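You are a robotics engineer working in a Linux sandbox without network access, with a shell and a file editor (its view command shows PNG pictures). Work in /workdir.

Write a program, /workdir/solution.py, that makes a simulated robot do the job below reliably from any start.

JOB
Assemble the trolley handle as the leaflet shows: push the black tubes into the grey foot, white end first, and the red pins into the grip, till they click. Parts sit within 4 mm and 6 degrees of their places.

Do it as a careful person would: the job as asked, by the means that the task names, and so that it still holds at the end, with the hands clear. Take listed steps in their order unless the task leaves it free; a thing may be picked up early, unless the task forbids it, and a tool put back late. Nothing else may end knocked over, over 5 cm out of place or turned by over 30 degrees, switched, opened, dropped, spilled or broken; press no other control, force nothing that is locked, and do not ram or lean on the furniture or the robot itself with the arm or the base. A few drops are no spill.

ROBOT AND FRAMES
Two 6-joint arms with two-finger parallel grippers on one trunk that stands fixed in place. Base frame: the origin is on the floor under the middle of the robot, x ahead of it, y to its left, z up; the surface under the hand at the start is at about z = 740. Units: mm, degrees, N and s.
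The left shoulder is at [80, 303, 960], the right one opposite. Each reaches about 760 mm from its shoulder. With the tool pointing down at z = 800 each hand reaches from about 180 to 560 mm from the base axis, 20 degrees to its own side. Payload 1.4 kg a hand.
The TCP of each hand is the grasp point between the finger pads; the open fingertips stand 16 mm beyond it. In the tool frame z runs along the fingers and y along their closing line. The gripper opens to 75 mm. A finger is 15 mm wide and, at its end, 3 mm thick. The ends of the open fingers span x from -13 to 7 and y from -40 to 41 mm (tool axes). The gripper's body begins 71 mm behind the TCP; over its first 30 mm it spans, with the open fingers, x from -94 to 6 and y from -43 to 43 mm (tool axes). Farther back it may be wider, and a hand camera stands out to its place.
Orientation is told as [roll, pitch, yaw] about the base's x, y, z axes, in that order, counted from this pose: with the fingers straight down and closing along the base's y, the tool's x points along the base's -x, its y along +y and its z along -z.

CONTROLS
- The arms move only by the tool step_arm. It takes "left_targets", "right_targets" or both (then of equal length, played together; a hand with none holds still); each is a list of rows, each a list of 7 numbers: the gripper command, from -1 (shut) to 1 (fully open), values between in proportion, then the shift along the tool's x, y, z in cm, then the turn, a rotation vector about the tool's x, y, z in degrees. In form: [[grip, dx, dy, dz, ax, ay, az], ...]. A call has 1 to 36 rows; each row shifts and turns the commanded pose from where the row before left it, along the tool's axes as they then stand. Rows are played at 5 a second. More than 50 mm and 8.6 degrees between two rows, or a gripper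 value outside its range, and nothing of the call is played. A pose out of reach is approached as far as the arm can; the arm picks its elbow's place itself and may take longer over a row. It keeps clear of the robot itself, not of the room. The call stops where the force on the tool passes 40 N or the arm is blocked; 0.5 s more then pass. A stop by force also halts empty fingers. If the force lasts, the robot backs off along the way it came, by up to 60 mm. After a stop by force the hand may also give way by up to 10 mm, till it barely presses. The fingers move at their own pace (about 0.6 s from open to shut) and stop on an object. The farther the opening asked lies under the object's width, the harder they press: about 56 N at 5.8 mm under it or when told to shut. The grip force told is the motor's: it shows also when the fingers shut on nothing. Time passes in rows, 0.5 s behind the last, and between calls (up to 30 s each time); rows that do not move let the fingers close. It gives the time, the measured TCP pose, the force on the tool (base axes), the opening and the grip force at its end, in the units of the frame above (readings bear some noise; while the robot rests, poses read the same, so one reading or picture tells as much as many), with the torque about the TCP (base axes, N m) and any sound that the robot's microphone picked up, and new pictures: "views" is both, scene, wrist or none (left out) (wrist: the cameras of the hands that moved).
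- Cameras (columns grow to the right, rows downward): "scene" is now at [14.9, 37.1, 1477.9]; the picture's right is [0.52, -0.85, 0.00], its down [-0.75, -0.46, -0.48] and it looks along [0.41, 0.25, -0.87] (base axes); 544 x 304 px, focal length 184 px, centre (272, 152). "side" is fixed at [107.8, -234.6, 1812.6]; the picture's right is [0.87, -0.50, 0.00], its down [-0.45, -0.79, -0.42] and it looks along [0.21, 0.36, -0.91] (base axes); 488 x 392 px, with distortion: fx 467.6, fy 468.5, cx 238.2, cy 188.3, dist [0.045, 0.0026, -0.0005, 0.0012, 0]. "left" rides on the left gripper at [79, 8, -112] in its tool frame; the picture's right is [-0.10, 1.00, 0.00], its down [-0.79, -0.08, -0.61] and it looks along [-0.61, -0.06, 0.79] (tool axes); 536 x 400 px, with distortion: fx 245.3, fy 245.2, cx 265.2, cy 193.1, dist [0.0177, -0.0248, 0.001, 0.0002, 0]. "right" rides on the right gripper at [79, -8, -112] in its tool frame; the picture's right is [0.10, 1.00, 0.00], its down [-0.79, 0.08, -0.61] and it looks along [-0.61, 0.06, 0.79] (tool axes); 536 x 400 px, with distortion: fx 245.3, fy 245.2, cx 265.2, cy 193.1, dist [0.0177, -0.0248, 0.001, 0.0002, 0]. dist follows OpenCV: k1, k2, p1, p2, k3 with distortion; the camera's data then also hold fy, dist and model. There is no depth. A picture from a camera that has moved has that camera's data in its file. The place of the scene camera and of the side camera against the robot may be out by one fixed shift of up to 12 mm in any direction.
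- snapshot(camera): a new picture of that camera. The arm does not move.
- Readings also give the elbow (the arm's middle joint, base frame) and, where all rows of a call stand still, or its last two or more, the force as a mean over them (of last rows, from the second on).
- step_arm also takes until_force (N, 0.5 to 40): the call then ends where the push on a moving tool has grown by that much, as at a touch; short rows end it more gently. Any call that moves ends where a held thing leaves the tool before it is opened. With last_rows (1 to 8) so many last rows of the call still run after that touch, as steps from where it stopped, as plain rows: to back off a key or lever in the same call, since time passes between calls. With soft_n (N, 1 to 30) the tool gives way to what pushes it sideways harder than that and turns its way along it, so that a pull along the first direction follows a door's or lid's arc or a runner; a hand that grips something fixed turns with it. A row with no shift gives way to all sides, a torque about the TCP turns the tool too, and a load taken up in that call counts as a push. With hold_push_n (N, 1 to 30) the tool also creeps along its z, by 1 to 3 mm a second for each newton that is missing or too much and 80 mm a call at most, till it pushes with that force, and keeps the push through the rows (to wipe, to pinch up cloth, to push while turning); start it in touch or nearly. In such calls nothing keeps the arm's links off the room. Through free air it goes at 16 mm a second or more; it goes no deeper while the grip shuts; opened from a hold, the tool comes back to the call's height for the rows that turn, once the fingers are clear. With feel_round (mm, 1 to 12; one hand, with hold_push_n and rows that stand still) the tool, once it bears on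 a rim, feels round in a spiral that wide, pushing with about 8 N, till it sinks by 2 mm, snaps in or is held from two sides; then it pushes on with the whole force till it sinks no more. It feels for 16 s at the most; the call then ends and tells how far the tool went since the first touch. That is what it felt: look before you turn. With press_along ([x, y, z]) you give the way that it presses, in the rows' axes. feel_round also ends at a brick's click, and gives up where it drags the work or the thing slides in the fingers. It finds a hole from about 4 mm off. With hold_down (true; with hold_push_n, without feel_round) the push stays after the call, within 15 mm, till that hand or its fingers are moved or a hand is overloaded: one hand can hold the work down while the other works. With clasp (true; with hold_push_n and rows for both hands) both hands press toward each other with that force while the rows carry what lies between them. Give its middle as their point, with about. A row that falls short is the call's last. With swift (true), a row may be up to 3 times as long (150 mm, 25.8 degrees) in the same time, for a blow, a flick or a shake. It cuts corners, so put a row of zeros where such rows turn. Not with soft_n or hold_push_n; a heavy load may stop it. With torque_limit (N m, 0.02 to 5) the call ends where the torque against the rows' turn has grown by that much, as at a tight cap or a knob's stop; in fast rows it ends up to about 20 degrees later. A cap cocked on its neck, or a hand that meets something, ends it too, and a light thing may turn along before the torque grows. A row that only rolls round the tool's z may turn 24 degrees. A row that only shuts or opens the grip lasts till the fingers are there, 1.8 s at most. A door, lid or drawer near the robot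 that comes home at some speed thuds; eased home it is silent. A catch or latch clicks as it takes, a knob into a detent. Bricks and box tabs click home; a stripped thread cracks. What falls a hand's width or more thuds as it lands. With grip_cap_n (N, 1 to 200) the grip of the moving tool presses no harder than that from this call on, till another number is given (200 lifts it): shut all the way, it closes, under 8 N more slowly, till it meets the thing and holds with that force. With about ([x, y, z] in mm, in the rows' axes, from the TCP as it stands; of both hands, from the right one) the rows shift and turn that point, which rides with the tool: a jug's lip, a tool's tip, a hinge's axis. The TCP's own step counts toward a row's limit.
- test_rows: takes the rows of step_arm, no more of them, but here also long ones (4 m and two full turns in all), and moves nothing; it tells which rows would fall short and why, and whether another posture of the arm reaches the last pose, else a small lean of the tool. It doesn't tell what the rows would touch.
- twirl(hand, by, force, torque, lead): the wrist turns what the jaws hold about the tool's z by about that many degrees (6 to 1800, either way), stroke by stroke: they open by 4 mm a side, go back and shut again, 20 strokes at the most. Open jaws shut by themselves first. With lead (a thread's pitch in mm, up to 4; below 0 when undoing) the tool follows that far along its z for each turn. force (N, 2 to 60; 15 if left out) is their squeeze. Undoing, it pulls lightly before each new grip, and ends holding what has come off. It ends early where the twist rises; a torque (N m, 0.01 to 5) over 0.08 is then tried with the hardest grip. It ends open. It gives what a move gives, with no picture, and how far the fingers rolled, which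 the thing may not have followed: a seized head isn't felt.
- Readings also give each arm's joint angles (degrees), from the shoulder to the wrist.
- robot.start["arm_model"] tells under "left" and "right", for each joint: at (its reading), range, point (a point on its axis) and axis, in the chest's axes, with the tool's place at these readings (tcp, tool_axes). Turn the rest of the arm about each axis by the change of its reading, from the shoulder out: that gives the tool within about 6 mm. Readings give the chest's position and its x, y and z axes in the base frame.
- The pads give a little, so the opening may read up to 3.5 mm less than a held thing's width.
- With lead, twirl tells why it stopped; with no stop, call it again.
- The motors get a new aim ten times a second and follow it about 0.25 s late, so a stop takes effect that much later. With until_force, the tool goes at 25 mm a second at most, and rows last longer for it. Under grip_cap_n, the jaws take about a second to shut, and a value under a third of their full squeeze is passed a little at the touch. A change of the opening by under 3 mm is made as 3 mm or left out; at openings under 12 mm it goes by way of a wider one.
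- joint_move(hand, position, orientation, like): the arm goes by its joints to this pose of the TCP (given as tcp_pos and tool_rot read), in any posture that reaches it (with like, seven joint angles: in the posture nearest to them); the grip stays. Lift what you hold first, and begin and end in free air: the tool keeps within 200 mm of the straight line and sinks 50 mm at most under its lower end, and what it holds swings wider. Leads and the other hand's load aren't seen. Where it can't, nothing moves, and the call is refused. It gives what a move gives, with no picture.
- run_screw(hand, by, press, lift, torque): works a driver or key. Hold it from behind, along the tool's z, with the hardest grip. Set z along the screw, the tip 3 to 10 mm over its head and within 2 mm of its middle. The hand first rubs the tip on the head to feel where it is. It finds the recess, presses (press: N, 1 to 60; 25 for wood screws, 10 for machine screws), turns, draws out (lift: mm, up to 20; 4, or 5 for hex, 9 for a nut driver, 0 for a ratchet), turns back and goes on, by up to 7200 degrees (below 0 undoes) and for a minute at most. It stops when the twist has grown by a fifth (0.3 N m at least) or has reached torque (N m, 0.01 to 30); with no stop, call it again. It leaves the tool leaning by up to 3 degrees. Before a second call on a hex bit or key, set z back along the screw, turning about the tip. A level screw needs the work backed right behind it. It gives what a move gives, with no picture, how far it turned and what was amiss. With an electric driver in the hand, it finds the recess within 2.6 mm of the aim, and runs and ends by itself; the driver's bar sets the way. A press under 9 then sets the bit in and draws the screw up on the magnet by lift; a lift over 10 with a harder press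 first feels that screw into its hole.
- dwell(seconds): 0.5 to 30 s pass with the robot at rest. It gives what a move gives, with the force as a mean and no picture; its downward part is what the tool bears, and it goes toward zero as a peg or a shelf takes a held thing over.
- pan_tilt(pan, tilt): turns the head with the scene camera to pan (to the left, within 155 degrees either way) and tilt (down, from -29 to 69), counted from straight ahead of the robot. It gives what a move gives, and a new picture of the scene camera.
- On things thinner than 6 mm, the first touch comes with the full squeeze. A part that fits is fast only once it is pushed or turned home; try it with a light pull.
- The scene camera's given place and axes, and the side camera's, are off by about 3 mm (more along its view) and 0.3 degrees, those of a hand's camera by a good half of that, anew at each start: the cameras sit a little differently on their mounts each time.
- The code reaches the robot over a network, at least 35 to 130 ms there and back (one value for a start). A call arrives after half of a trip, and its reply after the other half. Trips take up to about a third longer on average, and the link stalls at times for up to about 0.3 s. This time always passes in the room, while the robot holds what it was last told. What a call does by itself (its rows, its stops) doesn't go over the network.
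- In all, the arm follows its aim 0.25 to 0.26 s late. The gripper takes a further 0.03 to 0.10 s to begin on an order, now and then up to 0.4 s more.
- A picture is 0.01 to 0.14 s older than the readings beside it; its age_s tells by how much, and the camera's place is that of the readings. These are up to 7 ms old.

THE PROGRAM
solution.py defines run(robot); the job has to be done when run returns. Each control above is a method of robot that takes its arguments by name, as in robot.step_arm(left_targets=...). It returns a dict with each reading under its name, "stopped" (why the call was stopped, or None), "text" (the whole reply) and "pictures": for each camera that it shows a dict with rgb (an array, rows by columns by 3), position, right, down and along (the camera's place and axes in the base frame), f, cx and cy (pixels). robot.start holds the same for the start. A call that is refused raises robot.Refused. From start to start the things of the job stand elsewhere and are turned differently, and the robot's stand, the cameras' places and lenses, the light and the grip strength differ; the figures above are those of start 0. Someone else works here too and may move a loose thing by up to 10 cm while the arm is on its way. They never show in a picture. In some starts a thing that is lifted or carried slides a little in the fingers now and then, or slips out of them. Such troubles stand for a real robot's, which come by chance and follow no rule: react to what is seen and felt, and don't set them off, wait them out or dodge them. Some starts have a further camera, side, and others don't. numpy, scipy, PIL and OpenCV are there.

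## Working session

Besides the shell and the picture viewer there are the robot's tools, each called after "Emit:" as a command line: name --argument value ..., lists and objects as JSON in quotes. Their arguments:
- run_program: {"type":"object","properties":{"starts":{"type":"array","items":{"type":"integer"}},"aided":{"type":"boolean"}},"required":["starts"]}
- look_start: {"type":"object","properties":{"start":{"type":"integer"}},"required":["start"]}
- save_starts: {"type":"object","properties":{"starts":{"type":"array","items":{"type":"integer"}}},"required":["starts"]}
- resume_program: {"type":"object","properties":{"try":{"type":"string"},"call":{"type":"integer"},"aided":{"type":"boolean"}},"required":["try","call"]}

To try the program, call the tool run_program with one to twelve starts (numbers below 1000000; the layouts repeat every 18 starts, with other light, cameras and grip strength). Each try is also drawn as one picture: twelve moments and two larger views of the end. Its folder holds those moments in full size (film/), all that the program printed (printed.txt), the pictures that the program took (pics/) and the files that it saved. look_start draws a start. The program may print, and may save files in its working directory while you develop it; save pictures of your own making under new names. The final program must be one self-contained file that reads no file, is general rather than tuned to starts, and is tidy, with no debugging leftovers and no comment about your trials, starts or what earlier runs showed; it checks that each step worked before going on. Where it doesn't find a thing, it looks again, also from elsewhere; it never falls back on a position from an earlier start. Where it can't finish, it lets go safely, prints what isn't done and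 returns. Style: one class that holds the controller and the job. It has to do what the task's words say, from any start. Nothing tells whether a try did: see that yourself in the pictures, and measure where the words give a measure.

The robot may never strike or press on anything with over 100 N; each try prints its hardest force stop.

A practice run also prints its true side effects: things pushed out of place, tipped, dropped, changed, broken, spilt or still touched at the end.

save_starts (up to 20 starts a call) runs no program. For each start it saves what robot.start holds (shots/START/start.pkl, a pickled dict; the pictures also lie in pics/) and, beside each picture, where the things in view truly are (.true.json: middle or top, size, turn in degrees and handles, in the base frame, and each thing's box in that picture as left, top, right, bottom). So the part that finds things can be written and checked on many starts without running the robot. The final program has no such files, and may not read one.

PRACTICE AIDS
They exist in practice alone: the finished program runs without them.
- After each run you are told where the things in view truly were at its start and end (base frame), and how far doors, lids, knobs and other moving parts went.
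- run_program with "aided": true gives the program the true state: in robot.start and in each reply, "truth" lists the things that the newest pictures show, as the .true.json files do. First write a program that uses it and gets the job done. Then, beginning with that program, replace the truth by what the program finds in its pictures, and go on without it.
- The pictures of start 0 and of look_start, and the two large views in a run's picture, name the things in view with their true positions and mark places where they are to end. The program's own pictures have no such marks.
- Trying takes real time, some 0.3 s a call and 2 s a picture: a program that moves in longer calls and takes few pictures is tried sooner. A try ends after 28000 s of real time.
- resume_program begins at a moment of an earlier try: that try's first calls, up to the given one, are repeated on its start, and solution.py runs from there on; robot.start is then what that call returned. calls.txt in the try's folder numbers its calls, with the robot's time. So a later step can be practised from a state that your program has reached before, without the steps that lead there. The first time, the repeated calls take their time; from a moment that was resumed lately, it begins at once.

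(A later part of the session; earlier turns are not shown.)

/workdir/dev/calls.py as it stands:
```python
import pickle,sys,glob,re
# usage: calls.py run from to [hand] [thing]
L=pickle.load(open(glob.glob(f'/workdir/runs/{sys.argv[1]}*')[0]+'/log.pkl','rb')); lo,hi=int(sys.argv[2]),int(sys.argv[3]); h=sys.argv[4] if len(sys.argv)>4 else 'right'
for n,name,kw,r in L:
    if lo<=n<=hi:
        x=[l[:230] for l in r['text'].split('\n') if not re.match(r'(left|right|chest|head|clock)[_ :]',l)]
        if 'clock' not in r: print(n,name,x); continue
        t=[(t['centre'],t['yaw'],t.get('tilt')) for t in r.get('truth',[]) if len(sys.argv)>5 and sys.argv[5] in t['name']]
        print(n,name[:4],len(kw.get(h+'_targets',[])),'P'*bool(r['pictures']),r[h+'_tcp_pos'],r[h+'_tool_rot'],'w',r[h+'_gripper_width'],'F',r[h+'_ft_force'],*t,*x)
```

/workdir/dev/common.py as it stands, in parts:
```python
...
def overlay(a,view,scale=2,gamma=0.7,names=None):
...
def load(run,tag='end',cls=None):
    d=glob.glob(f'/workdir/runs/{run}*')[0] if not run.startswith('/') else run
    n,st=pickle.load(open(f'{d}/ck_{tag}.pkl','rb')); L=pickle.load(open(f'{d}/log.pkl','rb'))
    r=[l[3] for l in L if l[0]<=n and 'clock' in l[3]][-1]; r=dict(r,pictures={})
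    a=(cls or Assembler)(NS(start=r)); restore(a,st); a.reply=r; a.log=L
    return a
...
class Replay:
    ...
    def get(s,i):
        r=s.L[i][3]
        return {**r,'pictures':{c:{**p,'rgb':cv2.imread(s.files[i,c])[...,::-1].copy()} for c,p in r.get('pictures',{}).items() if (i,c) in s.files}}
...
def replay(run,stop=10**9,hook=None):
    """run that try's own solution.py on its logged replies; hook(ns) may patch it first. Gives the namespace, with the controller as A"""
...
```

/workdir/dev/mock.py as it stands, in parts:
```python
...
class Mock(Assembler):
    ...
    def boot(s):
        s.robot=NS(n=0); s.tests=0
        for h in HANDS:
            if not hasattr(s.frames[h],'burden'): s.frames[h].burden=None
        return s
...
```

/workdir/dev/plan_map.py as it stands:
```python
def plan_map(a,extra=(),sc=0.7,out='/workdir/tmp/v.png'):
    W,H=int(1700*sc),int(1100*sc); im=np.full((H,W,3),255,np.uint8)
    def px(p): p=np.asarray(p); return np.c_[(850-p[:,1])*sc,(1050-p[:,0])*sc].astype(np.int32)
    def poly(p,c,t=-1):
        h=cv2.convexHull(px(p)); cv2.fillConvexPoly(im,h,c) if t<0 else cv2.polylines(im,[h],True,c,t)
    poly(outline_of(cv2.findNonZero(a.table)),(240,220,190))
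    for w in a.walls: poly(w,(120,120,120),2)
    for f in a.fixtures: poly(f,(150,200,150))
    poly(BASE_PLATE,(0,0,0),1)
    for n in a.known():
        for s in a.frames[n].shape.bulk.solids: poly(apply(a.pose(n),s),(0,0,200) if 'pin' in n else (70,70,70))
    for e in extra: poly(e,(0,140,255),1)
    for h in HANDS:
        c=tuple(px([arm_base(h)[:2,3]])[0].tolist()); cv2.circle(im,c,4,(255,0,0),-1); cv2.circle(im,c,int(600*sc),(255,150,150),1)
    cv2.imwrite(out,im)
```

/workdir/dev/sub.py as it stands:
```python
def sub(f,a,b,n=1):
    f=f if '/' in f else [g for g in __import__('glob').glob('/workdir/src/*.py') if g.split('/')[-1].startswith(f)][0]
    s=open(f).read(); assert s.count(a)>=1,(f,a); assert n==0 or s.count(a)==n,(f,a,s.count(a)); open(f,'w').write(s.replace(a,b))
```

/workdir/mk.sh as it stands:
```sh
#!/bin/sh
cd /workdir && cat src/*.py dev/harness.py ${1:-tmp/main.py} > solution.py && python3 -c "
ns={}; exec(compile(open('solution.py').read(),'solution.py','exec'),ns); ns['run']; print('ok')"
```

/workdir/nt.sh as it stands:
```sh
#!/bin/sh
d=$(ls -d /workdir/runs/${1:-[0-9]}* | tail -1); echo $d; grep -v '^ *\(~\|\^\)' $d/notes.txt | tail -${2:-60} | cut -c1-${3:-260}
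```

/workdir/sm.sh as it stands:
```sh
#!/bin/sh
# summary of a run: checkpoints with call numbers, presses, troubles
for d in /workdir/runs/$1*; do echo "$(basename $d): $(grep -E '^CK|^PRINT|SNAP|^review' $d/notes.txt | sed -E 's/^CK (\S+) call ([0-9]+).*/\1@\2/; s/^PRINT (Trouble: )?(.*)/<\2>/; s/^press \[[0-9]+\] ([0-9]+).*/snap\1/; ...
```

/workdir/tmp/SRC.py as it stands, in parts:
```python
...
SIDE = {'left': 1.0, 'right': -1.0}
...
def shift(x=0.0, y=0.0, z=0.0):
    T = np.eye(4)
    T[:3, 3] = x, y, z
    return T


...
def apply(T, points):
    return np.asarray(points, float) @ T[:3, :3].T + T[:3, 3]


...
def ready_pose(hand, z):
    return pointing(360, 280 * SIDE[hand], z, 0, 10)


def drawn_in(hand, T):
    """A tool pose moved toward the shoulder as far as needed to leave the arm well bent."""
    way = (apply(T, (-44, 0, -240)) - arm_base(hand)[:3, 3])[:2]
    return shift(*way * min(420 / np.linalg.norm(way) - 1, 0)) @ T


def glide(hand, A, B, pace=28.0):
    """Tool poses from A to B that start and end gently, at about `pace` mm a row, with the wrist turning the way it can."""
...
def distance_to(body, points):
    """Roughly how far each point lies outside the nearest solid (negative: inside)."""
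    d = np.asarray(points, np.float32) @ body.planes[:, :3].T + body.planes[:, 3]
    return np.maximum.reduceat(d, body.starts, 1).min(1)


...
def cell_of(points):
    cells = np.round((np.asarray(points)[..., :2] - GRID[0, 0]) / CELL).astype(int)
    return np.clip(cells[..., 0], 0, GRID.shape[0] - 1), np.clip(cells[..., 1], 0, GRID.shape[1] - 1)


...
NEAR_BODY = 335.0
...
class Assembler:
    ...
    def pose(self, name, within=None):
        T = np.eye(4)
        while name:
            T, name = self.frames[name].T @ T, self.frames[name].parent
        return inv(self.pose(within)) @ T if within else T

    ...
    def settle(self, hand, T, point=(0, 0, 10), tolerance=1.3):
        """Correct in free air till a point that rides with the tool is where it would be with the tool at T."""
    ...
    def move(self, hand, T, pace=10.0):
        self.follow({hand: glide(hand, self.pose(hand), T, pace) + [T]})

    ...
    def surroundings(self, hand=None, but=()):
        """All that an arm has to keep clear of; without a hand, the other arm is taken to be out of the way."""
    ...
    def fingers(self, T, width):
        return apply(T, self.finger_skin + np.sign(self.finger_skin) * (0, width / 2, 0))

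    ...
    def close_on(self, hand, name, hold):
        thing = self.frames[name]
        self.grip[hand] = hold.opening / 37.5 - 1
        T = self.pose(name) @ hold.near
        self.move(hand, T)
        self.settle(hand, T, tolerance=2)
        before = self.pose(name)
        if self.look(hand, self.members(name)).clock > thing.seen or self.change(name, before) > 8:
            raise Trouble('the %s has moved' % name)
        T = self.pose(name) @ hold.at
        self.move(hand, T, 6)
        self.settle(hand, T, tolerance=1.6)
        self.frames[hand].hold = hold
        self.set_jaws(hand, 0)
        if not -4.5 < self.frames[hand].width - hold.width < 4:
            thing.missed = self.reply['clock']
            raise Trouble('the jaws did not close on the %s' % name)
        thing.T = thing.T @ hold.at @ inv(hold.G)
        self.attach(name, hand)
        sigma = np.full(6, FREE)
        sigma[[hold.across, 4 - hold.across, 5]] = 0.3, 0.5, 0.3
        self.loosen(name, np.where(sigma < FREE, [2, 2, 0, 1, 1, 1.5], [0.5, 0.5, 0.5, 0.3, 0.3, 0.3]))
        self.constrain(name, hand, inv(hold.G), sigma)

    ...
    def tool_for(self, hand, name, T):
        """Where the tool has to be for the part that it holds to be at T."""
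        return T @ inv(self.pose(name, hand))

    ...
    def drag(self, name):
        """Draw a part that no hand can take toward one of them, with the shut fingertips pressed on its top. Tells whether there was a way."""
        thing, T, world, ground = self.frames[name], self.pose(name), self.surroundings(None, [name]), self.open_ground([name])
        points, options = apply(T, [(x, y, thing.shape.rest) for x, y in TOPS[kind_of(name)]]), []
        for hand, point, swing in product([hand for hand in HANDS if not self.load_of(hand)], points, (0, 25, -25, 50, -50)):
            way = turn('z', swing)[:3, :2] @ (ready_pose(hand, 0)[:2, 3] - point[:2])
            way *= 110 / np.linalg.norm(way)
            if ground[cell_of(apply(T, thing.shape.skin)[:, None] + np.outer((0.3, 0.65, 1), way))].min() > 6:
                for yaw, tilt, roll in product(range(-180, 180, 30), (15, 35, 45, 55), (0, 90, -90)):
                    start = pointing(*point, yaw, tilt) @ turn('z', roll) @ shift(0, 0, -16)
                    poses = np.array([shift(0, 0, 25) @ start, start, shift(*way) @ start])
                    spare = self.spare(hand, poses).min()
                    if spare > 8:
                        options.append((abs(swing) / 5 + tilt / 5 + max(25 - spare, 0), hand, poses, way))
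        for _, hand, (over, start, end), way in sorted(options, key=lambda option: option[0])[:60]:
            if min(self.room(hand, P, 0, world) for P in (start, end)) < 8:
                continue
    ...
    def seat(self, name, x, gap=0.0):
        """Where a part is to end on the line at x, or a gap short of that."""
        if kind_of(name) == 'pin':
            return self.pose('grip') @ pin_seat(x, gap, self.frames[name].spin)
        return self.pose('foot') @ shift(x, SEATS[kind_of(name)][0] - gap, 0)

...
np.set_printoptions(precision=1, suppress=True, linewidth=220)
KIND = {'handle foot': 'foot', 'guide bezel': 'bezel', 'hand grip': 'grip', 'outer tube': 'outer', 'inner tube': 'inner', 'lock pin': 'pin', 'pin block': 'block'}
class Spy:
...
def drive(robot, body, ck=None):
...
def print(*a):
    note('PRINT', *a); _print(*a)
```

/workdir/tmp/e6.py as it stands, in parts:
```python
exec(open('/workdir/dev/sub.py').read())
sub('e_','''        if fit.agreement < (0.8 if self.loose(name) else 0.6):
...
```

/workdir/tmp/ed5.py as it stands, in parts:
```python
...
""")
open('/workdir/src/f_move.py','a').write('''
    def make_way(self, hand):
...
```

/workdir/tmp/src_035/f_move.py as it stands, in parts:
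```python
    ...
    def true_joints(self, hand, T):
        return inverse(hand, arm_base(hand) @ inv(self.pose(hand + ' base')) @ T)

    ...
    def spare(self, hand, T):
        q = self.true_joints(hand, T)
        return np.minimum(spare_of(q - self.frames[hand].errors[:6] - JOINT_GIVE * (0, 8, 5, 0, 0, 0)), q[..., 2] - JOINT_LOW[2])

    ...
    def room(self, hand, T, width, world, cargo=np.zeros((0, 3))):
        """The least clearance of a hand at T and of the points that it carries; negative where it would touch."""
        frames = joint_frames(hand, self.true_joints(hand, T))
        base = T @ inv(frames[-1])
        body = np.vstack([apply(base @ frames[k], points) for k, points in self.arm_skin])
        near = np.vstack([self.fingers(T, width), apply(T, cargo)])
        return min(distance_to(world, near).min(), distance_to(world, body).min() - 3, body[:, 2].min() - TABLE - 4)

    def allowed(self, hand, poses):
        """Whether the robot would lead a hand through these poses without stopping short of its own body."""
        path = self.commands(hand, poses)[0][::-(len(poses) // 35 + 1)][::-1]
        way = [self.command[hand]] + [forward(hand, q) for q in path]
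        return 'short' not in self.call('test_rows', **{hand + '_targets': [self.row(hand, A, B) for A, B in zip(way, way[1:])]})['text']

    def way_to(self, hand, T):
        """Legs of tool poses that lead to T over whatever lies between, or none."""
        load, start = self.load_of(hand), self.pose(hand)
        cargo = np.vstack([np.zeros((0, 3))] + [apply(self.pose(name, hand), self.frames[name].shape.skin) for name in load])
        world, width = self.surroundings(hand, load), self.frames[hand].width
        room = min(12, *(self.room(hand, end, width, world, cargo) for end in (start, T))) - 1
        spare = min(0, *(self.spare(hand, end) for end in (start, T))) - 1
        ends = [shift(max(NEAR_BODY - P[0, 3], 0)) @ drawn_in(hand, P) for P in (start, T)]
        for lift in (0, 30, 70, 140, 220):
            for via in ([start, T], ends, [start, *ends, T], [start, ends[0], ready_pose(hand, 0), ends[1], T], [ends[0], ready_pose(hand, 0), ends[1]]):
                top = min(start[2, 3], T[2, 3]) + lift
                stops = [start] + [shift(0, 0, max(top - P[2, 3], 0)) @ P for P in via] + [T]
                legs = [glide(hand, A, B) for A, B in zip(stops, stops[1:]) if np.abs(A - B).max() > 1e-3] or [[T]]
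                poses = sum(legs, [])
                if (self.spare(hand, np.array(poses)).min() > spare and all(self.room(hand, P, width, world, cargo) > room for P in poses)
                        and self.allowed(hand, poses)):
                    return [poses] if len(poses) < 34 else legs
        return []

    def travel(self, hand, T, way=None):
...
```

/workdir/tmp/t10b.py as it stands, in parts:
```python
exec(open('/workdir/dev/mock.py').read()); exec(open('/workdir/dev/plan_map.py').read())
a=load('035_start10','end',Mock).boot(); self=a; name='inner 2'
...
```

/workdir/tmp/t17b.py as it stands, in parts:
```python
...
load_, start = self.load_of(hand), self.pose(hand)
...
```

View /workdir/tmp/v.png

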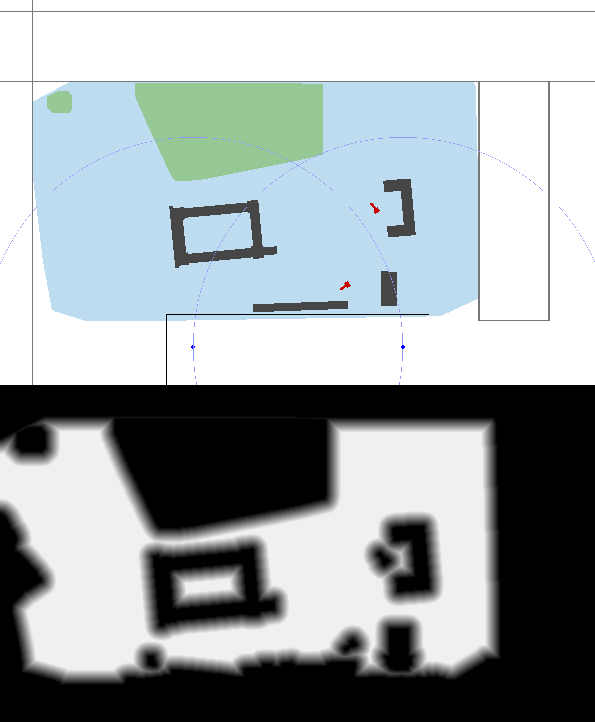

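```bash
cd /workdir && cat dev/sub.py && cat > tmp/e1.py <<'E'
exec(open('/workdir/dev/sub.py').read())
sub('g_',"""            if ground[cell_of(apply(T, thing.shape.skin)[:, None] + np.outer((0.3, 0.65, 1), way))].min() > 6:
""","""            swept = apply(T, thing.shape.skin) + np.outer((0.3, 0.65, 1), way)[:, None]
            if ground[cell_of(swept[-1])].min() > 6 and distance_to(world, np.vstack(swept)).min() > 4:
""")
sub('f_',"""    def way_to(self, hand, T):
        \"\"\"Legs of tool poses that lead to T over whatever lies between, or none.\"\"\"
""","""    def routes(self, hand, start, T):
        \"\"\"Stops that might lead a hand from one pose to another: plain ways at rising heights, then ways that turn the tool elsewhere.\"\"\"
        ends, ready = [shift(max(NEAR_BODY - P[0, 3], 0)) @ drawn_in(hand, P) for P in (start, T)], ready_pose(hand, 0)
        plain = [[start, T], ends, [start, *ends, T], [start, ends[0], ready, ends[1], T], [ends[0], ready, ends[1]]]
        line = glide(hand, start, T)
        wide = [[start, shift(*(x, y * SIDE[hand], 0) - P[:3, 3]) @ P, T] for P in (T, line[len(line) // 2], start) for x in (300, 380) for y in (300, 150, 450)]
        for lift, via in [*product((0, 30, 70, 140, 220), plain), *product((40, 100), wide)]:
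            top = min(start[2, 3], T[2, 3]) + lift
            yield [start] + [shift(0, 0, max(top - P[2, 3], 0)) @ P for P in via] + [T]

    def way_to(self, hand, T):
        \"\"\"Legs of tool poses that lead to T over whatever lies between, or none.\"\"\"
""")
s=open('/workdir/src/f_move.py').read()
i=s.index("        ends = [shift(max(NEAR_BODY - P[0, 3], 0)) @ drawn_in(hand, P) for P in (start, T)]\n        for lift"); j=s.index("        return []\n")
s=s[:i]+"""        for stops in self.routes(hand, start, T):
            legs = [glide(hand, A, B) for A, B in zip(stops, stops[1:]) if np.abs(A - B).max() > 1e-3] or [[T]]
            poses = sum(legs, [])
            if (self.spare(hand, np.array(poses)).min() > spare and all(self.room(hand, P, width, world, cargo) > room for P in poses)
                    and self.allowed(hand, poses)):
                return [poses] if len(poses) < 34 else legs
"""+s[j:]
open('/workdir/src/f_move.py','w').write(s)
E
python3 tmp/e1.py && cat > tmp/t.py <<'E'
exec(open('/workdir/dev/mock.py').read())
a=load('035_start17','end',Mock).boot()
name='pin 2'; x=65
T=a.tool_for('right',name,a.seat(name,x,55)); t=time.time(); w=a.way_to('right',T); print([len(l) for l in w],time.time()-t)
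a=load('035_start10','end',Mock).boot()
f=a.follow
def fo(ways,pushes=None):
    for h,p in ways.items(): print(h,len(p),p[-1][:3,3],p[-1][:3,2].round(2).tolist(),a.true_joints(h,p[-1]))
    f(ways,pushes)
a.follow=fo
t=time.time(); print(a.drag('inner 2'),time.time()-t,a.tests)
E
python3 tmp/t.py
```

```text
def sub(f,a,b,n=1):
    f=f if '/' in f else [g for g in __import__('glob').glob('/workdir/src/*.py') if g.split('/')[-1].startswith(f)][0]
    s=open(f).read(); assert s.count(a)>=1,(f,a); assert n==0 or s.count(a)==n,(f,a,s.count(a)); open(f,'w').write(s.replace(a,b))
[3, 29, 7, 2] 0.7504439353942871
left 33 [ 186.8 -109.1  791.1] [-0.5, -0.29, -0.82] [61.5 54.8 76.1 48.9 53.7  1.7]
left 7 [ 186.8 -109.1  770.1] [-0.5, -0.29, -0.82] [61.6 57.2 76.8 45.8 53.7  1.7]
left 21 [232.8  -9.2 766.1] [-0.5, -0.29, -0.82] [ 49.   49.6  93.7  45.4  54.7 -13.8]
left 6 [232.6  -9.  796.1] [-0.5, -0.29, -0.82] [ 48.9  45.7  92.9  50.3  54.7 -13.9]
left 21 [260. 470. 950.] [0.16, 0.07, -0.98] [-39.4  -2.6 113.8  60.2  88.4 -14.5]
right 24 [225.5  47.5 892.4] [-0.34, 0.0, -0.94] [53.3 41.4 74.3 77.2 73.2 51.3]Traceback (most recent call last):
  File "/workdir/tmp/t.py", line 11, in <module>
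    t=time.time(); print(a.drag('inner 2'),time.time()-t,a.tests)
                         ~~~~~~^^^^^^^^^^^
  File "/workdir/tmp/SRC.py", line 1560, in drag
    self.search([name])
    ~~~~~~~~~~~^^^^^^^^
  File "/workdir/tmp/SRC.py", line 1271, in search
    view = self.peek(self.nearer_hand(spot), spot, distance=280)
  File "/workdir/tmp/SRC.py", line 1234, in peek
    self.note_mat(view)
    ~~~~~~~~~~~~~^^^^^^
  File "/workdir/tmp/SRC.py", line 984, in note_mat
    bare = (view.mat > 0.8) & (np.abs(view.warmth) < 0.3) & (view.covered == 0)
            ^^^^^^^^
AttributeError: 'types.SimpleNamespace' object has no attribute 'mat'
```

```bash
cd /workdir && cat > tmp/e1.py <<'E'
exec(open('/workdir/dev/sub.py').read())
sub('g_',"""            if ground[cell_of(swept[-1])].min() > 6 and distance_to(world, np.vstack(swept)).min() > 4:
""","""            pulled = way @ (point - T[:3, 3]) / 110 > -15
            if pulled and ground[cell_of(swept[-1])].min() > 6 and distance_to(world, np.vstack(swept)).min() > 4:
""")
E
python3 tmp/e1.py; python3 tmp/t.py 2>&1 | head -6; cat dev/mkck.py; ls runs/035_start10 | head -30; python3 dev/calls.py 035_start6 622 636 right
```

```text
[3, 29, 7, 2] 0.7154841423034668
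left 32 [183.1  -4.2 791.2] [-0.5, -0.29, -0.82] [ 54.2  39.3 106.   39.8  54.   -7.4]
left 7 [183.1  -4.2 770.2] [-0.5, -0.29, -0.82] [ 54.3  42.4 106.6  36.1  54.   -7.3]
left 21 [242.4  88.5 766.2] [-0.5, -0.29, -0.82] [ 37.   42.2 109.7  44.8  57.3 -27.9]
left 6 [242.2  88.6 796.2] [-0.5, -0.29, -0.82] [ 36.9  37.6 108.9  50.3  57.3 -27.9]
left 21 [260. 470. 950.] [0.16, 0.07, -0.98] [-39.4  -2.6 113.8  60.2  88.4 -14.5]
exec(open('/workdir/dev/common.py').read())
# usage: mkck.py run call: replays and saves the controller's state right before the next call as tmp/ck_RUN_CALL.pkl
run,n=sys.argv[1],int(sys.argv[2])
ns=replay(run,n,lambda ns:ns.update(print=lambda *a:None)); pickle.dump((n,state_of(ns['A'])),open(f'/workdir/tmp/ck_{run}_{n}.pkl','wb')); print(ns['R'].n)
calls.txt
ck_0outer.pkl
ck_1outer.pkl
ck_2bezel.pkl
ck_3inner.pkl
ck_end.pkl
ck_foot.pkl
ck_survey.pkl
film
film.png
log.pkl
notes.txt
pics
printed.txt
solution.py
622 test_rows ['every row is in reach']
623 step 23  [371.6, -327.7, 818.8] [1.0, -48.3, 21.6] w 75.0 F [0.6, -0.6, -0.5]
624 step 1 P [371.5, -327.7, 818.8] [1.0, -48.3, 21.6] w 75.0 F [0.6, -1.6, -0.7]
625 step 7  [368.4, -327.8, 778.6] [1.2, -49.3, 20.5] w 37.0 F [0.7, -0.3, 1.0]
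626 step 1 P [368.4, -327.8, 778.5] [1.2, -49.2, 20.4] w 37.0 F [0.7, 0.4, 1.9]
627 step 6  [365.6, -327.3, 760.1] [1.9, -48.7, 19.9] w 36.8 F [-5.5, 0.2, 8.6]
628 step 2  [365.9, -327.3, 760.1] [2.0, -48.8, 19.7] w 36.5 F [-9.7, 0.4, 10.2]
629 step 2  [366.0, -326.2, 759.9] [2.0, -48.8, 19.9] w 36.5 F [-9.2, -0.2, 11.7]
630 step 2  [366.1, -326.4, 759.9] [1.9, -48.8, 19.9] w 36.5 F [-9.6, 1.3, 12.3]
631 step 2  [366.1, -326.5, 759.9] [2.0, -48.8, 19.9] w 36.5 F [-11.1, 1.3, 13.4]
632 step 2  [370.3, -329.9, 760.3] [0.7, -49.1, 20.6] w 23.8 F [1.1, -1.2, 0.5] stops so far: 1, the hardest at 40 N stopped in row 1 (right hand): the force on the tool passed its limit at 40 N (the readings are from after the stop); the commanded pose is now the measured one
633 step 3  [368.7, -329.1, 760.1] [0.9, -49.1, 20.5] w 13.5 F [0.8, -0.6, -0.2] stops so far: 1, the hardest at 40 N
634 step 2  [368.8, -329.2, 760.1] [0.9, -49.1, 20.4] w 29.5 F [0.1, -1.1, -0.5] stops so far: 1, the hardest at 40 N
635 step 9  [369.2, -329.2, 818.5] [1.1, -49.0, 20.3] w 29.5 F [-0.4, 0.3, -1.3] stops so far: 1, the hardest at 40 N
636 join 0  [369.1, -329.2, 818.3] [1.1, -49.0, 20.3] w 29.5 F [-0.5, -0.1, 0.1] stops so far: 1, the hardest at 40 N
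```

```bash
cd /workdir && python3 dev/mkck.py 035_start6 630 && cat > tmp/t.py <<'E'
exec(open('/workdir/dev/common.py').read()); exec(open('/workdir/dev/plan_map.py').read())
ns=replay('035_start6',630,lambda ns:ns.update(print=lambda *a:None)); a=ns['A']
T=a.pose('right'); print(T.round(2)); print(a.pose('pin 1').round(2), a.frames['right'].width)
f=a.fingers(T,a.frames['right'].width); print('lowest finger',f[:,2].min())
print([ (t['name'],t['centre'],t['yaw']) for t in a.log_truth] if hasattr(a,'log_truth') else '')
for l in ns['R'].L:
    if 620<=l[0]<=645 and l[3].get('truth'): print(l[0],[(t['name'][:6],t['centre'],t['yaw']) for t in l[3]['truth'] if t['name'] in('lock pin','hand grip','pin block')])
w=a.surroundings('right',['pin 1']); print(a.room('right',T,37,w), distance_to(w,f).min())
im=overlay(a,a.views['right'],1.5); cv2.imwrite('/workdir/tmp/v.png',im)
E
python3 tmp/t.py
```

```text
630
[[  -0.6   -0.3    0.7  365.5]
 [  -0.2    0.9    0.3 -333.2]
 [  -0.7    0.    -0.7  755.4]
 [   0.     0.     0.     1. ]]
[[   0.3    0.9    0.   387.1]
 [  -0.9    0.3    0.  -328.5]
 [  -0.    -0.     1.   747.7]
 [   0.     0.     0.     1. ]] 36.5
lowest finger 739.888493495614

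620 [('hand g', [494.0, -73.0, 753.0], -88.0), ('lock p', [558.0, -45.0, 760.0], -44.0), ('lock p', [389.0, -321.0, 748.0], -78.0), ('pin bl', [378.0, -415.0, 750.0], -90.0)]
621 [('hand g', [494.0, -73.0, 753.0], -88.0), ('lock p', [558.0, -45.0, 760.0], -44.0), ('lock p', [389.0, -321.0, 748.0], -78.0), ('pin bl', [378.0, -415.0, 750.0], -90.0)]
622 [('hand g', [494.0, -73.0, 753.0], -88.0), ('lock p', [558.0, -45.0, 760.0], -44.0), ('lock p', [389.0, -321.0, 748.0], -78.0), ('pin bl', [378.0, -415.0, 750.0], -90.0)]
623 [('hand g', [494.0, -73.0, 753.0], -88.0), ('lock p', [558.0, -45.0, 760.0], -44.0), ('lock p', [389.0, -321.0, 748.0], -78.0), ('pin bl', [378.0, -415.0, 750.0], -90.0)]
624 [('hand g', [494.0, -73.0, 753.0], -88.0), ('lock p', [558.0, -45.0, 760.0], -44.0), ('lock p', [389.0, -321.0, 748.0], -78.0), ('pin bl', [378.0, -415.0, 750.0], -90.0)]
625 [('hand g', [494.0, -73.0, 753.0], -88.0), ('lock p', [558.0, -45.0, 760.0], -44.0), ('lock p', [389.0, -321.0, 748.0], -78.0), ('pin bl', [378.0, -415.0, 750.0], -90.0)]
626 [('hand g', [494.0, -73.0, 753.0], -88.0), ('lock p', [558.0, -45.0, 760.0], -44.0), ('lock p', [389.0, -321.0, 748.0], -78.0), ('pin bl', [378.0, -415.0, 750.0], -90.0)]
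627 [('hand g', [494.0, -73.0, 753.0], -88.0), ('lock p', [558.0, -45.0, 760.0], -44.0), ('lock p', [389.0, -321.0, 748.0], -78.0), ('pin bl', [378.0, -415.0, 750.0], -90.0)]
628 [('hand g', [494.0, -73.0, 753.0], -88.0), ('lock p', [558.0, -45.0, 760.0], -44.0), ('lock p', [389.0, -321.0, 748.0], -78.0), ('pin bl', [378.0, -415.0, 750.0], -90.0)]
629 [('hand g', [494.0, -73.0, 753.0], -88.0), ('lock p', [558.0, -45.0, 760.0], -44.0), ('lock p', [389.0, -321.0, 748.0], -78.0), ('pin bl', [378.0, -415.0, 750.0], -90.0)]
630 [('hand g', [494.0, -73.0, 753.0], -88.0), ('lock p', [558.0, -45.0, 760.0], -44.0), ('lock p', [389.0, -321.0, 748.0], -78.0), ('pin bl', [378.0, -415.0, 750.0], -90.0)]
631 [('hand g', [494.0, -73.0, 753.0], -88.0), ('lock p', [558.0, -45.0, 760.0], -44.0), ('lock p', [389.0, -321.0, 748.0], -78.0), ('pin bl', [378.0, -415.0, 750.0], -90.0)]
632 [('hand g', [494.0, -73.0, 753.0], -88.0), ('lock p', [558.0, -45.0, 760.0], -44.0), ('lock p', [392.0, -324.0, 748.0], -77.0), ('pin bl', [378.0, -415.0, 750.0], -90.0)]
633 [('hand g', [494.0, -73.0, 753.0], -88.0), ('lock p', [558.0, -45.0, 760.0], -44.0), ('lock p', [391.0, -323.0, 748.0], -78.0), ('pin bl', [378.0, -415.0, 750.0], -90.0)]
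634 [('hand g', [494.0, -73.0, 753.0], -88.0), ('lock p', [558.0, -45.0, 760.0], -44.0), ('lock p', [390.0, -321.0, 748.0], -85.0), ('pin bl', [378.0, -415.0, 750.0], -90.0)]
635 [('hand g', [494.0, -73.0, 753.0], -88.0), ('lock p', [558.0, -45.0, 760.0], -44.0), ('lock p', [390.0, -321.0, 748.0], -85.0), ('pin bl', [378.0, -415.0, 750.0], -90.0)]
636 [('hand g', [494.0, -73.0, 753.0], -88.0), ('lock p', [558.0, -45.0, 760.0], -44.0), ('lock p', [390.0, -321.0, 748.0], -85.0), ('pin bl', [378.0, -415.0, 750.0], -90.0)]
637 [('hand g', [494.0, -73.0, 753.0], -88.0), ('lock p', [558.0, -45.0, 760.0], -44.0), ('lock p', [390.0, -321.0, 748.0], -85.0), ('pin bl', [378.0, -415.0, 750.0], -90.0)]
638 [('hand g', [494.0, -73.0, 753.0], -88.0), ('lock p', [558.0, -45.0, 760.0], -44.0), ('lock p', [390.0, -321.0, 748.0], -85.0), ('pin bl', [378.0, -415.0, 750.0], -90.0)]
639 [('hand g', [494.0, -73.0, 753.0], -88.0), ('lock p', [558.0, -45.0, 760.0], -44.0), ('lock p', [390.0, -321.0, 748.0], -85.0), ('pin bl', [378.0, -415.0, 750.0], -90.0)]
640 [('hand g', [494.0, -73.0, 753.0], -88.0), ('lock p', [558.0, -45.0, 760.0], -44.0), ('lock p', [390.0, -321.0, 748.0], -85.0), ('pin bl', [378.0, -415.0, 750.0], -90.0)]
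641 [('hand g', [494.0, -73.0, 753.0], -88.0), ('lock p', [558.0, -45.0, 760.0], -44.0), ('lock p', [390.0, -321.0, 748.0], -85.0), ('pin bl', [378.0, -415.0, 750.0], -90.0)]
642 [('hand g', [494.0, -73.0, 753.0], -88.0), ('lock p', [558.0, -45.0, 760.0], -44.0), ('lock p', [390.0, -321.0, 748.0], -85.0), ('pin bl', [378.0, -415.0, 750.0], -90.0)]
643 [('hand g', [494.0, -73.0, 753.0], -88.0), ('lock p', [558.0, -45.0, 760.0], -44.0), ('lock p', [390.0, -321.0, 748.0], -85.0), ('pin bl', [378.0, -415.0, 750.0], -90.0)]
644 [('hand g', [494.0, -73.0, 753.0], -88.0), ('lock p', [558.0, -45.0, 760.0], -44.0), ('lock p', [390.0, -321.0, 748.0], -85.0), ('pin bl', [378.0, -415.0, 750.0], -90.0)]
645 [('hand g', [494.0, -73.0, 753.0], -88.0), ('lock p', [558.0, -45.0, 760.0], -44.0), ('lock p', [390.0, -321.0, 748.0], -85.0), ('pin bl', [378.0, -415.0, 750.0], -90.0)]
8.515592799909541 19.33435
```

View /workdir/tmp/v.png

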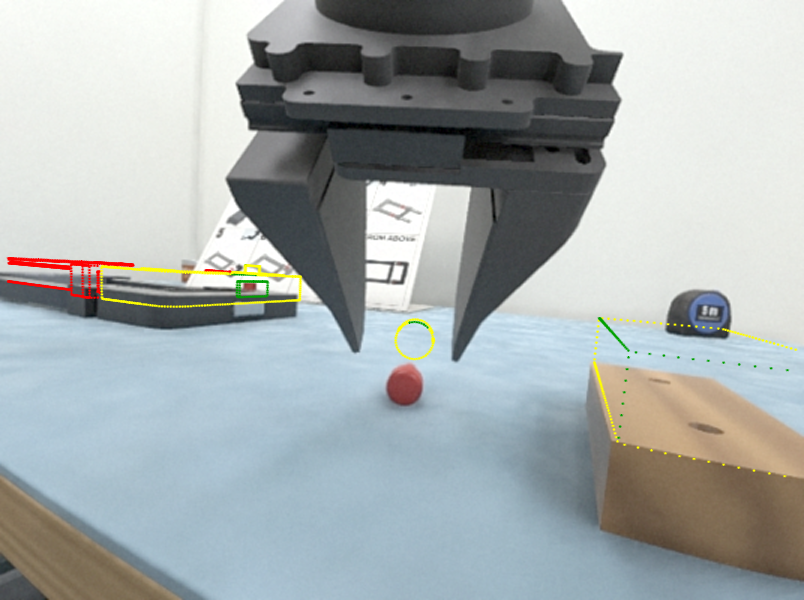

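```bash
cd /workdir && cat > tmp/t.py <<'E'
import pickle,glob,numpy as np
from collections import defaultdict
R=defaultdict(list)
for d in sorted(glob.glob('runs/03[2-5]_*')):
    if not glob.glob(d+'/log.pkl'): continue
    L=pickle.load(open(d+'/log.pkl','rb')); prev=None
    for n,name,kw,r in L:
        if name=='step_arm' and prev:
            for h in ('left','right'):
                rows=kw.get(h+'_targets')
                if rows and rows[0][0]==-1 and len(rows)==2 and not any(rows[0][1:]) and prev[h+'_gripper_width']>18 and prev[h+'_tcp_pos'][2]<785 and prev[h+'_grasp_force']<10:
                    w=r[h+'_gripper_width']; k='pin' if w<17 else 'inner' if w<23 else 'outer/bezel' if w<29 else 'other'
                    R[k].append((round(prev[h+'_ft_force'][2]),round(r[h+'_ft_force'][2]),d[-7:],n,bool(r['stopped'])))
        if 'left_tcp_pos' in r: prev=r
for k,v in R.items():
    print(k,len(v),'before',np.percentile([x[0] for x in v],[0,10,50,75,90,100]),'after',np.percentile([x[1] for x in v],[0,10,50,75,90,100]),sorted(v)[-5:])
E
python3 tmp/t.py
```

```text
other 187 before [-2.  0.  1.  1.  2.  6.] after [-1.  0.  2.  2.  3.  5.] [(3, 3, '_start4', 708, False), (4, 1, 'start12', 541, False), (4, 1, 'start16', 512, False), (5, 5, '_start9', 596, False), (6, 3, 'start11', 555, False)]
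outer/bezel 122 before [-2.  0.  1.  1.  2. 13.] after [-1.  0.  1.  2.  3. 11.] [(4, 10, 'start10', 347, False), (5, 2, 'start12', 86, False), (7, 4, '_start2', 95, False), (10, 11, 'start10', 417, False), (13, 0, '_start6', 632, True)]
pin 71 before [-1.  0.  1.  2.  4. 13.] after [-1.  0.  1.  2.  3.  4.] [(5, 3, 'start17', 896, False), (5, 4, '_start5', 750, False), (6, 2, '_start2', 572, False), (12, 2, 'start14', 620, False), (13, 3, '_start6', 647, False)]
inner 95 before [-1.   0.   1.   1.   1.6  5. ] after [0.  0.  1.  2.  2.6 7. ] [(2, 2, '_start7', 500, False), (2, 2, '_start7', 705, False), (2, 2, 'start15', 145, False), (2, 3, 'start14', 402, False), (5, 7, '_start7', 687, False)]
```

```bash
cd /workdir && cat > tmp/e1.py <<'E'
exec(open('/workdir/dev/sub.py').read())
sub('g_',"""        self.settle(hand, T, tolerance=1.6)
""","""        self.settle(hand, T, tolerance=1.6)
        if self.reply[hand + '_ft_force'][2] > 7:
            self.move(hand, shift(0, 0, 1) @ self.pose(hand))
""")
E
python3 tmp/e1.py; grep -h '^CK' runs/035_start10/notes.txt runs/035_start17/notes.txt | grep -E '3inner|5grip'
sed 's/^def run(robot).*//' tmp/main.py > tmp/main_res.py; cat >> tmp/main_res.py <<'E'
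def run(robot):
    import glob, re
    best = min((abs(float(m[2]) - robot.start['clock']), f'{d}/ck_{m[1]}.pkl') for d in RUNS for m in re.finditer(r'^CK (\S+) call \d+ t (\S+)', open(d + '/notes.txt').read(), re.M))
    print(best); drive(robot, body, best[1])
RUNS = ['/workdir/runs/035_start10', '/workdir/runs/035_start17']
E
./mk.sh tmp/main_res.py
```

```text
CK 3inner call 738 t 801.5
CK 3inner call 668 t 986.3
CK 5grip call 816 t 1232.0
ok
```

Emit:
resume_program --try "035_start10" --call 738 --aided true

```text
start 10: the program ran to its end; ended at 1449 s after 687 calls; force stops 0; side effects: none; picture: runs/036_start10/film.png
truly, at the start (base frame, mm): handle foot middle [379.0, 319.0, 753.0], turned 10.0 degrees; guide bezel middle [391.0, 522.0, 753.0], turned 19.0 degrees; inner tube middle [304.0, 19.0, 747.0], turned -5.0 degrees; inner tube middle [176.0, -14.0, 747.0], turned 2.0 degrees; hand grip middle [437.0, -21.0, 753.0], turned 20.0 degrees; outer tube middle [183.0, 254.0, 749.0], turned -9.0 degrees; outer tube middle [255.0, 330.0, 749.0], turned 3.0 degrees; lock pin middle [459.0, -223.0, 748.0], turned -142.0 degrees; lock pin middle [233.0, -139.0, 748.0], turned -55.0 degrees; pin block middle [228.0, -265.0, 750.0], turned -90.0 degrees; leaflet middle [657.0, 147.0, 873.0], turned -79.0 degrees
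truly, at the end (base frame, mm): handle foot middle [371.0, 338.0, 753.0], turned 7.0 degrees; guide bezel middle [397.0, 119.0, 753.0], turned 6.0 degrees; inner tube middle [323.0, 194.0, 753.0], turned 7.0 degrees; inner tube middle [452.0, 209.0, 753.0], turned 7.0 degrees; hand grip middle [405.0, 57.0, 753.0], turned -83.0 degrees; outer tube middle [319.0, 224.0, 753.0], turned 7.0 degrees; outer tube middle [449.0, 239.0, 753.0], turned 7.0 degrees; lock pin middle [467.0, 90.0, 760.0], turned -84.0 degrees; lock pin middle [337.0, 75.0, 760.0], turned -30.0 degrees; pin block middle [228.0, -265.0, 750.0], turned -90.0 degrees
(0.0, '/workdir/runs/035_start10/ck_3inner.pkl')
Trouble: the inner 2 is not where it was
DONE
```

Emit:
resume_program --try "035_start17" --call 816 --aided true

```text
start 17: the program ran to its end; ended at 1624 s after 255 calls; force stops 0; side effects: none; picture: runs/037_start17/film.png
truly, at the start (base frame, mm): handle foot middle [687.0, 54.0, 753.0], turned -26.0 degrees; guide bezel middle [781.0, 163.0, 753.0], turned -68.0 degrees; inner tube middle [247.0, -85.0, 747.0], turned -38.0 degrees; inner tube middle [332.0, -188.0, 747.0], turned -59.0 degrees; hand grip middle [278.0, -545.0, 753.0], turned -36.0 degrees; outer tube middle [513.0, 173.0, 749.0], turned -51.0 degrees; outer tube middle [602.0, 176.0, 749.0], turned -45.0 degrees; lock pin middle [538.0, -194.0, 748.0], turned 140.0 degrees; lock pin middle [416.0, -220.0, 748.0], turned -164.0 degrees; leaflet middle [728.0, -265.0, 873.0], turned -140.0 degrees
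truly, at the end (base frame, mm): handle foot middle [422.0, 11.0, 753.0], turned -9.0 degrees; guide bezel middle [387.0, -205.0, 753.0], turned -9.0 degrees; inner tube middle [336.0, -114.0, 753.0], turned -9.0 degrees; inner tube middle [464.0, -135.0, 753.0], turned -9.0 degrees; hand grip middle [377.0, -268.0, 753.0], turned -99.0 degrees; outer tube middle [341.0, -84.0, 753.0], turned -9.0 degrees; outer tube middle [469.0, -105.0, 753.0], turned -9.0 degrees; lock pin middle [445.0, -253.0, 759.0], turned 119.0 degrees; lock pin middle [317.0, -232.0, 759.0], turned -42.0 degrees; tape measure middle [386.0, -751.0, 773.0], turned -110.0 degrees; pin block middle [115.0, -278.0, 750.0], turned -135.0 degrees
(0.0, '/workdir/runs/035_start17/ck_5grip.pkl')
Trouble: the pin 1 is not where it was
DONE
```

```bash
cd /workdir && ./sm.sh 036 && ./sm.sh 037 && ./nt.sh 036 400 160 | grep -vE '^ *(true|shove|press)' | head -40; ./nt.sh 037 400 160 | grep -vE '^ *(true|shove|press)' | head -40
```

```text
036_start10: <(0.0, '/workdir/runs/035_start10/ck_3inner.pkl')> <the inner 2 is not where it was> rin0.7 4inner@1111 rgr-1.6 5grip@1167 snap24 6pin@1267 snap18 7pin@1411 rbe0.6 rgr-2.3 rpi-0.3 rpi-0.2 inspect@1423 <DONE> end@1425 
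037_start17: <(0.0, '/workdir/runs/035_start17/ck_5grip.pkl')> snap18 6pin@959 <the pin 1 is not where it was> rpi8.8 snap24 7pin@1057 rbe0.5 rgr-1.4 rpi-1.0 rpi-0.7 inspect@1069 <DONE> end@1071 
/workdir/runs/036_start10
PRINT (0.0, '/workdir/runs/035_start10/ck_3inner.pkl')
[738 802s] join inner 2 65.0
[738 802s] fetch inner 2
[1029 866s] search
[1035 878s] overview
[1043 895s] grasp right inner 2
PRINT Trouble: the inner 2 is not where it was
[1047 902s] recover
[1047 902s] search
[1051 911s] join inner 2 65.0
[1051 911s] fetch inner 2
[1053 913s] grasp right inner 2
[1067 935s] grasp left foot
[1077 950s] engage inner 2 65.0
[1085 963s] slide inner 2 65.0 117.09727714258585
[1087 972s] release right
[1090 977s] grasp right inner 2
[1097 986s] slide inner 2 65.0 8
[1100 997s] push_home inner 2 65.0
[1102 1002s] release right
[1105 1007s] release left
review inner 2 0.7
CK 4inner call 1111 t 1015.6
[1111 1016s] join grip 0
[1111 1016s] fetch grip
[1113 1019s] grasp right grip
[1125 1038s] grasp left foot
[1136 1054s] engage grip 0
[1155 1078s] slide grip 0 2
[1156 1081s] push_home grip 0
[1158 1086s] release right
[1161 1091s] release left
review grip -1.6
CK 5grip call 1167 t 1099.7
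[1167 1100s] join pin 2 65.0
[1167 1100s] fetch pin 2
[1167 1100s] shift_part right pin 2
[1169 1103s] grasp right pin 2
[1185 1125s] release right
/workdir/runs/037_start17
PRINT (0.0, '/workdir/runs/035_start17/ck_5grip.pkl')
[816 1232s] join pin 2 65.0
[816 1232s] fetch pin 2
[816 1232s] shift_part right pin 2
[818 1238s] grasp right pin 2
[833 1264s] release right
[837 1270s] grasp right pin 2
[852 1295s] engage pin 2 65.0
[932 1405s] slide pin 2 65.0 6
[935 1412s] release right
[938 1416s] snap_home pin 2 65.0
CK 6pin call 959 t 1448.1
[959 1448s] join pin 1 -65.0
[959 1448s] fetch pin 1
[959 1448s] grasp right pin 1
[977 1482s] engage pin 1 -65.0
[1009 1525s] slide pin 1 -65.0 6
[1012 1532s] release right
[1017 1544s] snap_home pin 1 -65.0
PRINT Trouble: the pin 1 is not where it was
[1024 1555s] recover
[1024 1555s] search
[1024 1555s] join pin 1 -65.0
review pin 1 8.8
[1027 1559s] snap_home pin 1 -65.0
CK 7pin call 1057 t 1605.4
[1057 1605s] inspect
[1057 1605s] join bezel 0
review bezel 0.5
[1060 1609s] join grip 0
review grip -1.4
[1063 1612s] join pin 1 -65.0
review pin 1 -1.0
[1066 1615s] join pin 2 65.0
review pin 2 -0.7
CK inspect call 1069 t 1618.5
PRINT DONE
cpu 33
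CK end call 1071 t 1623.8
```

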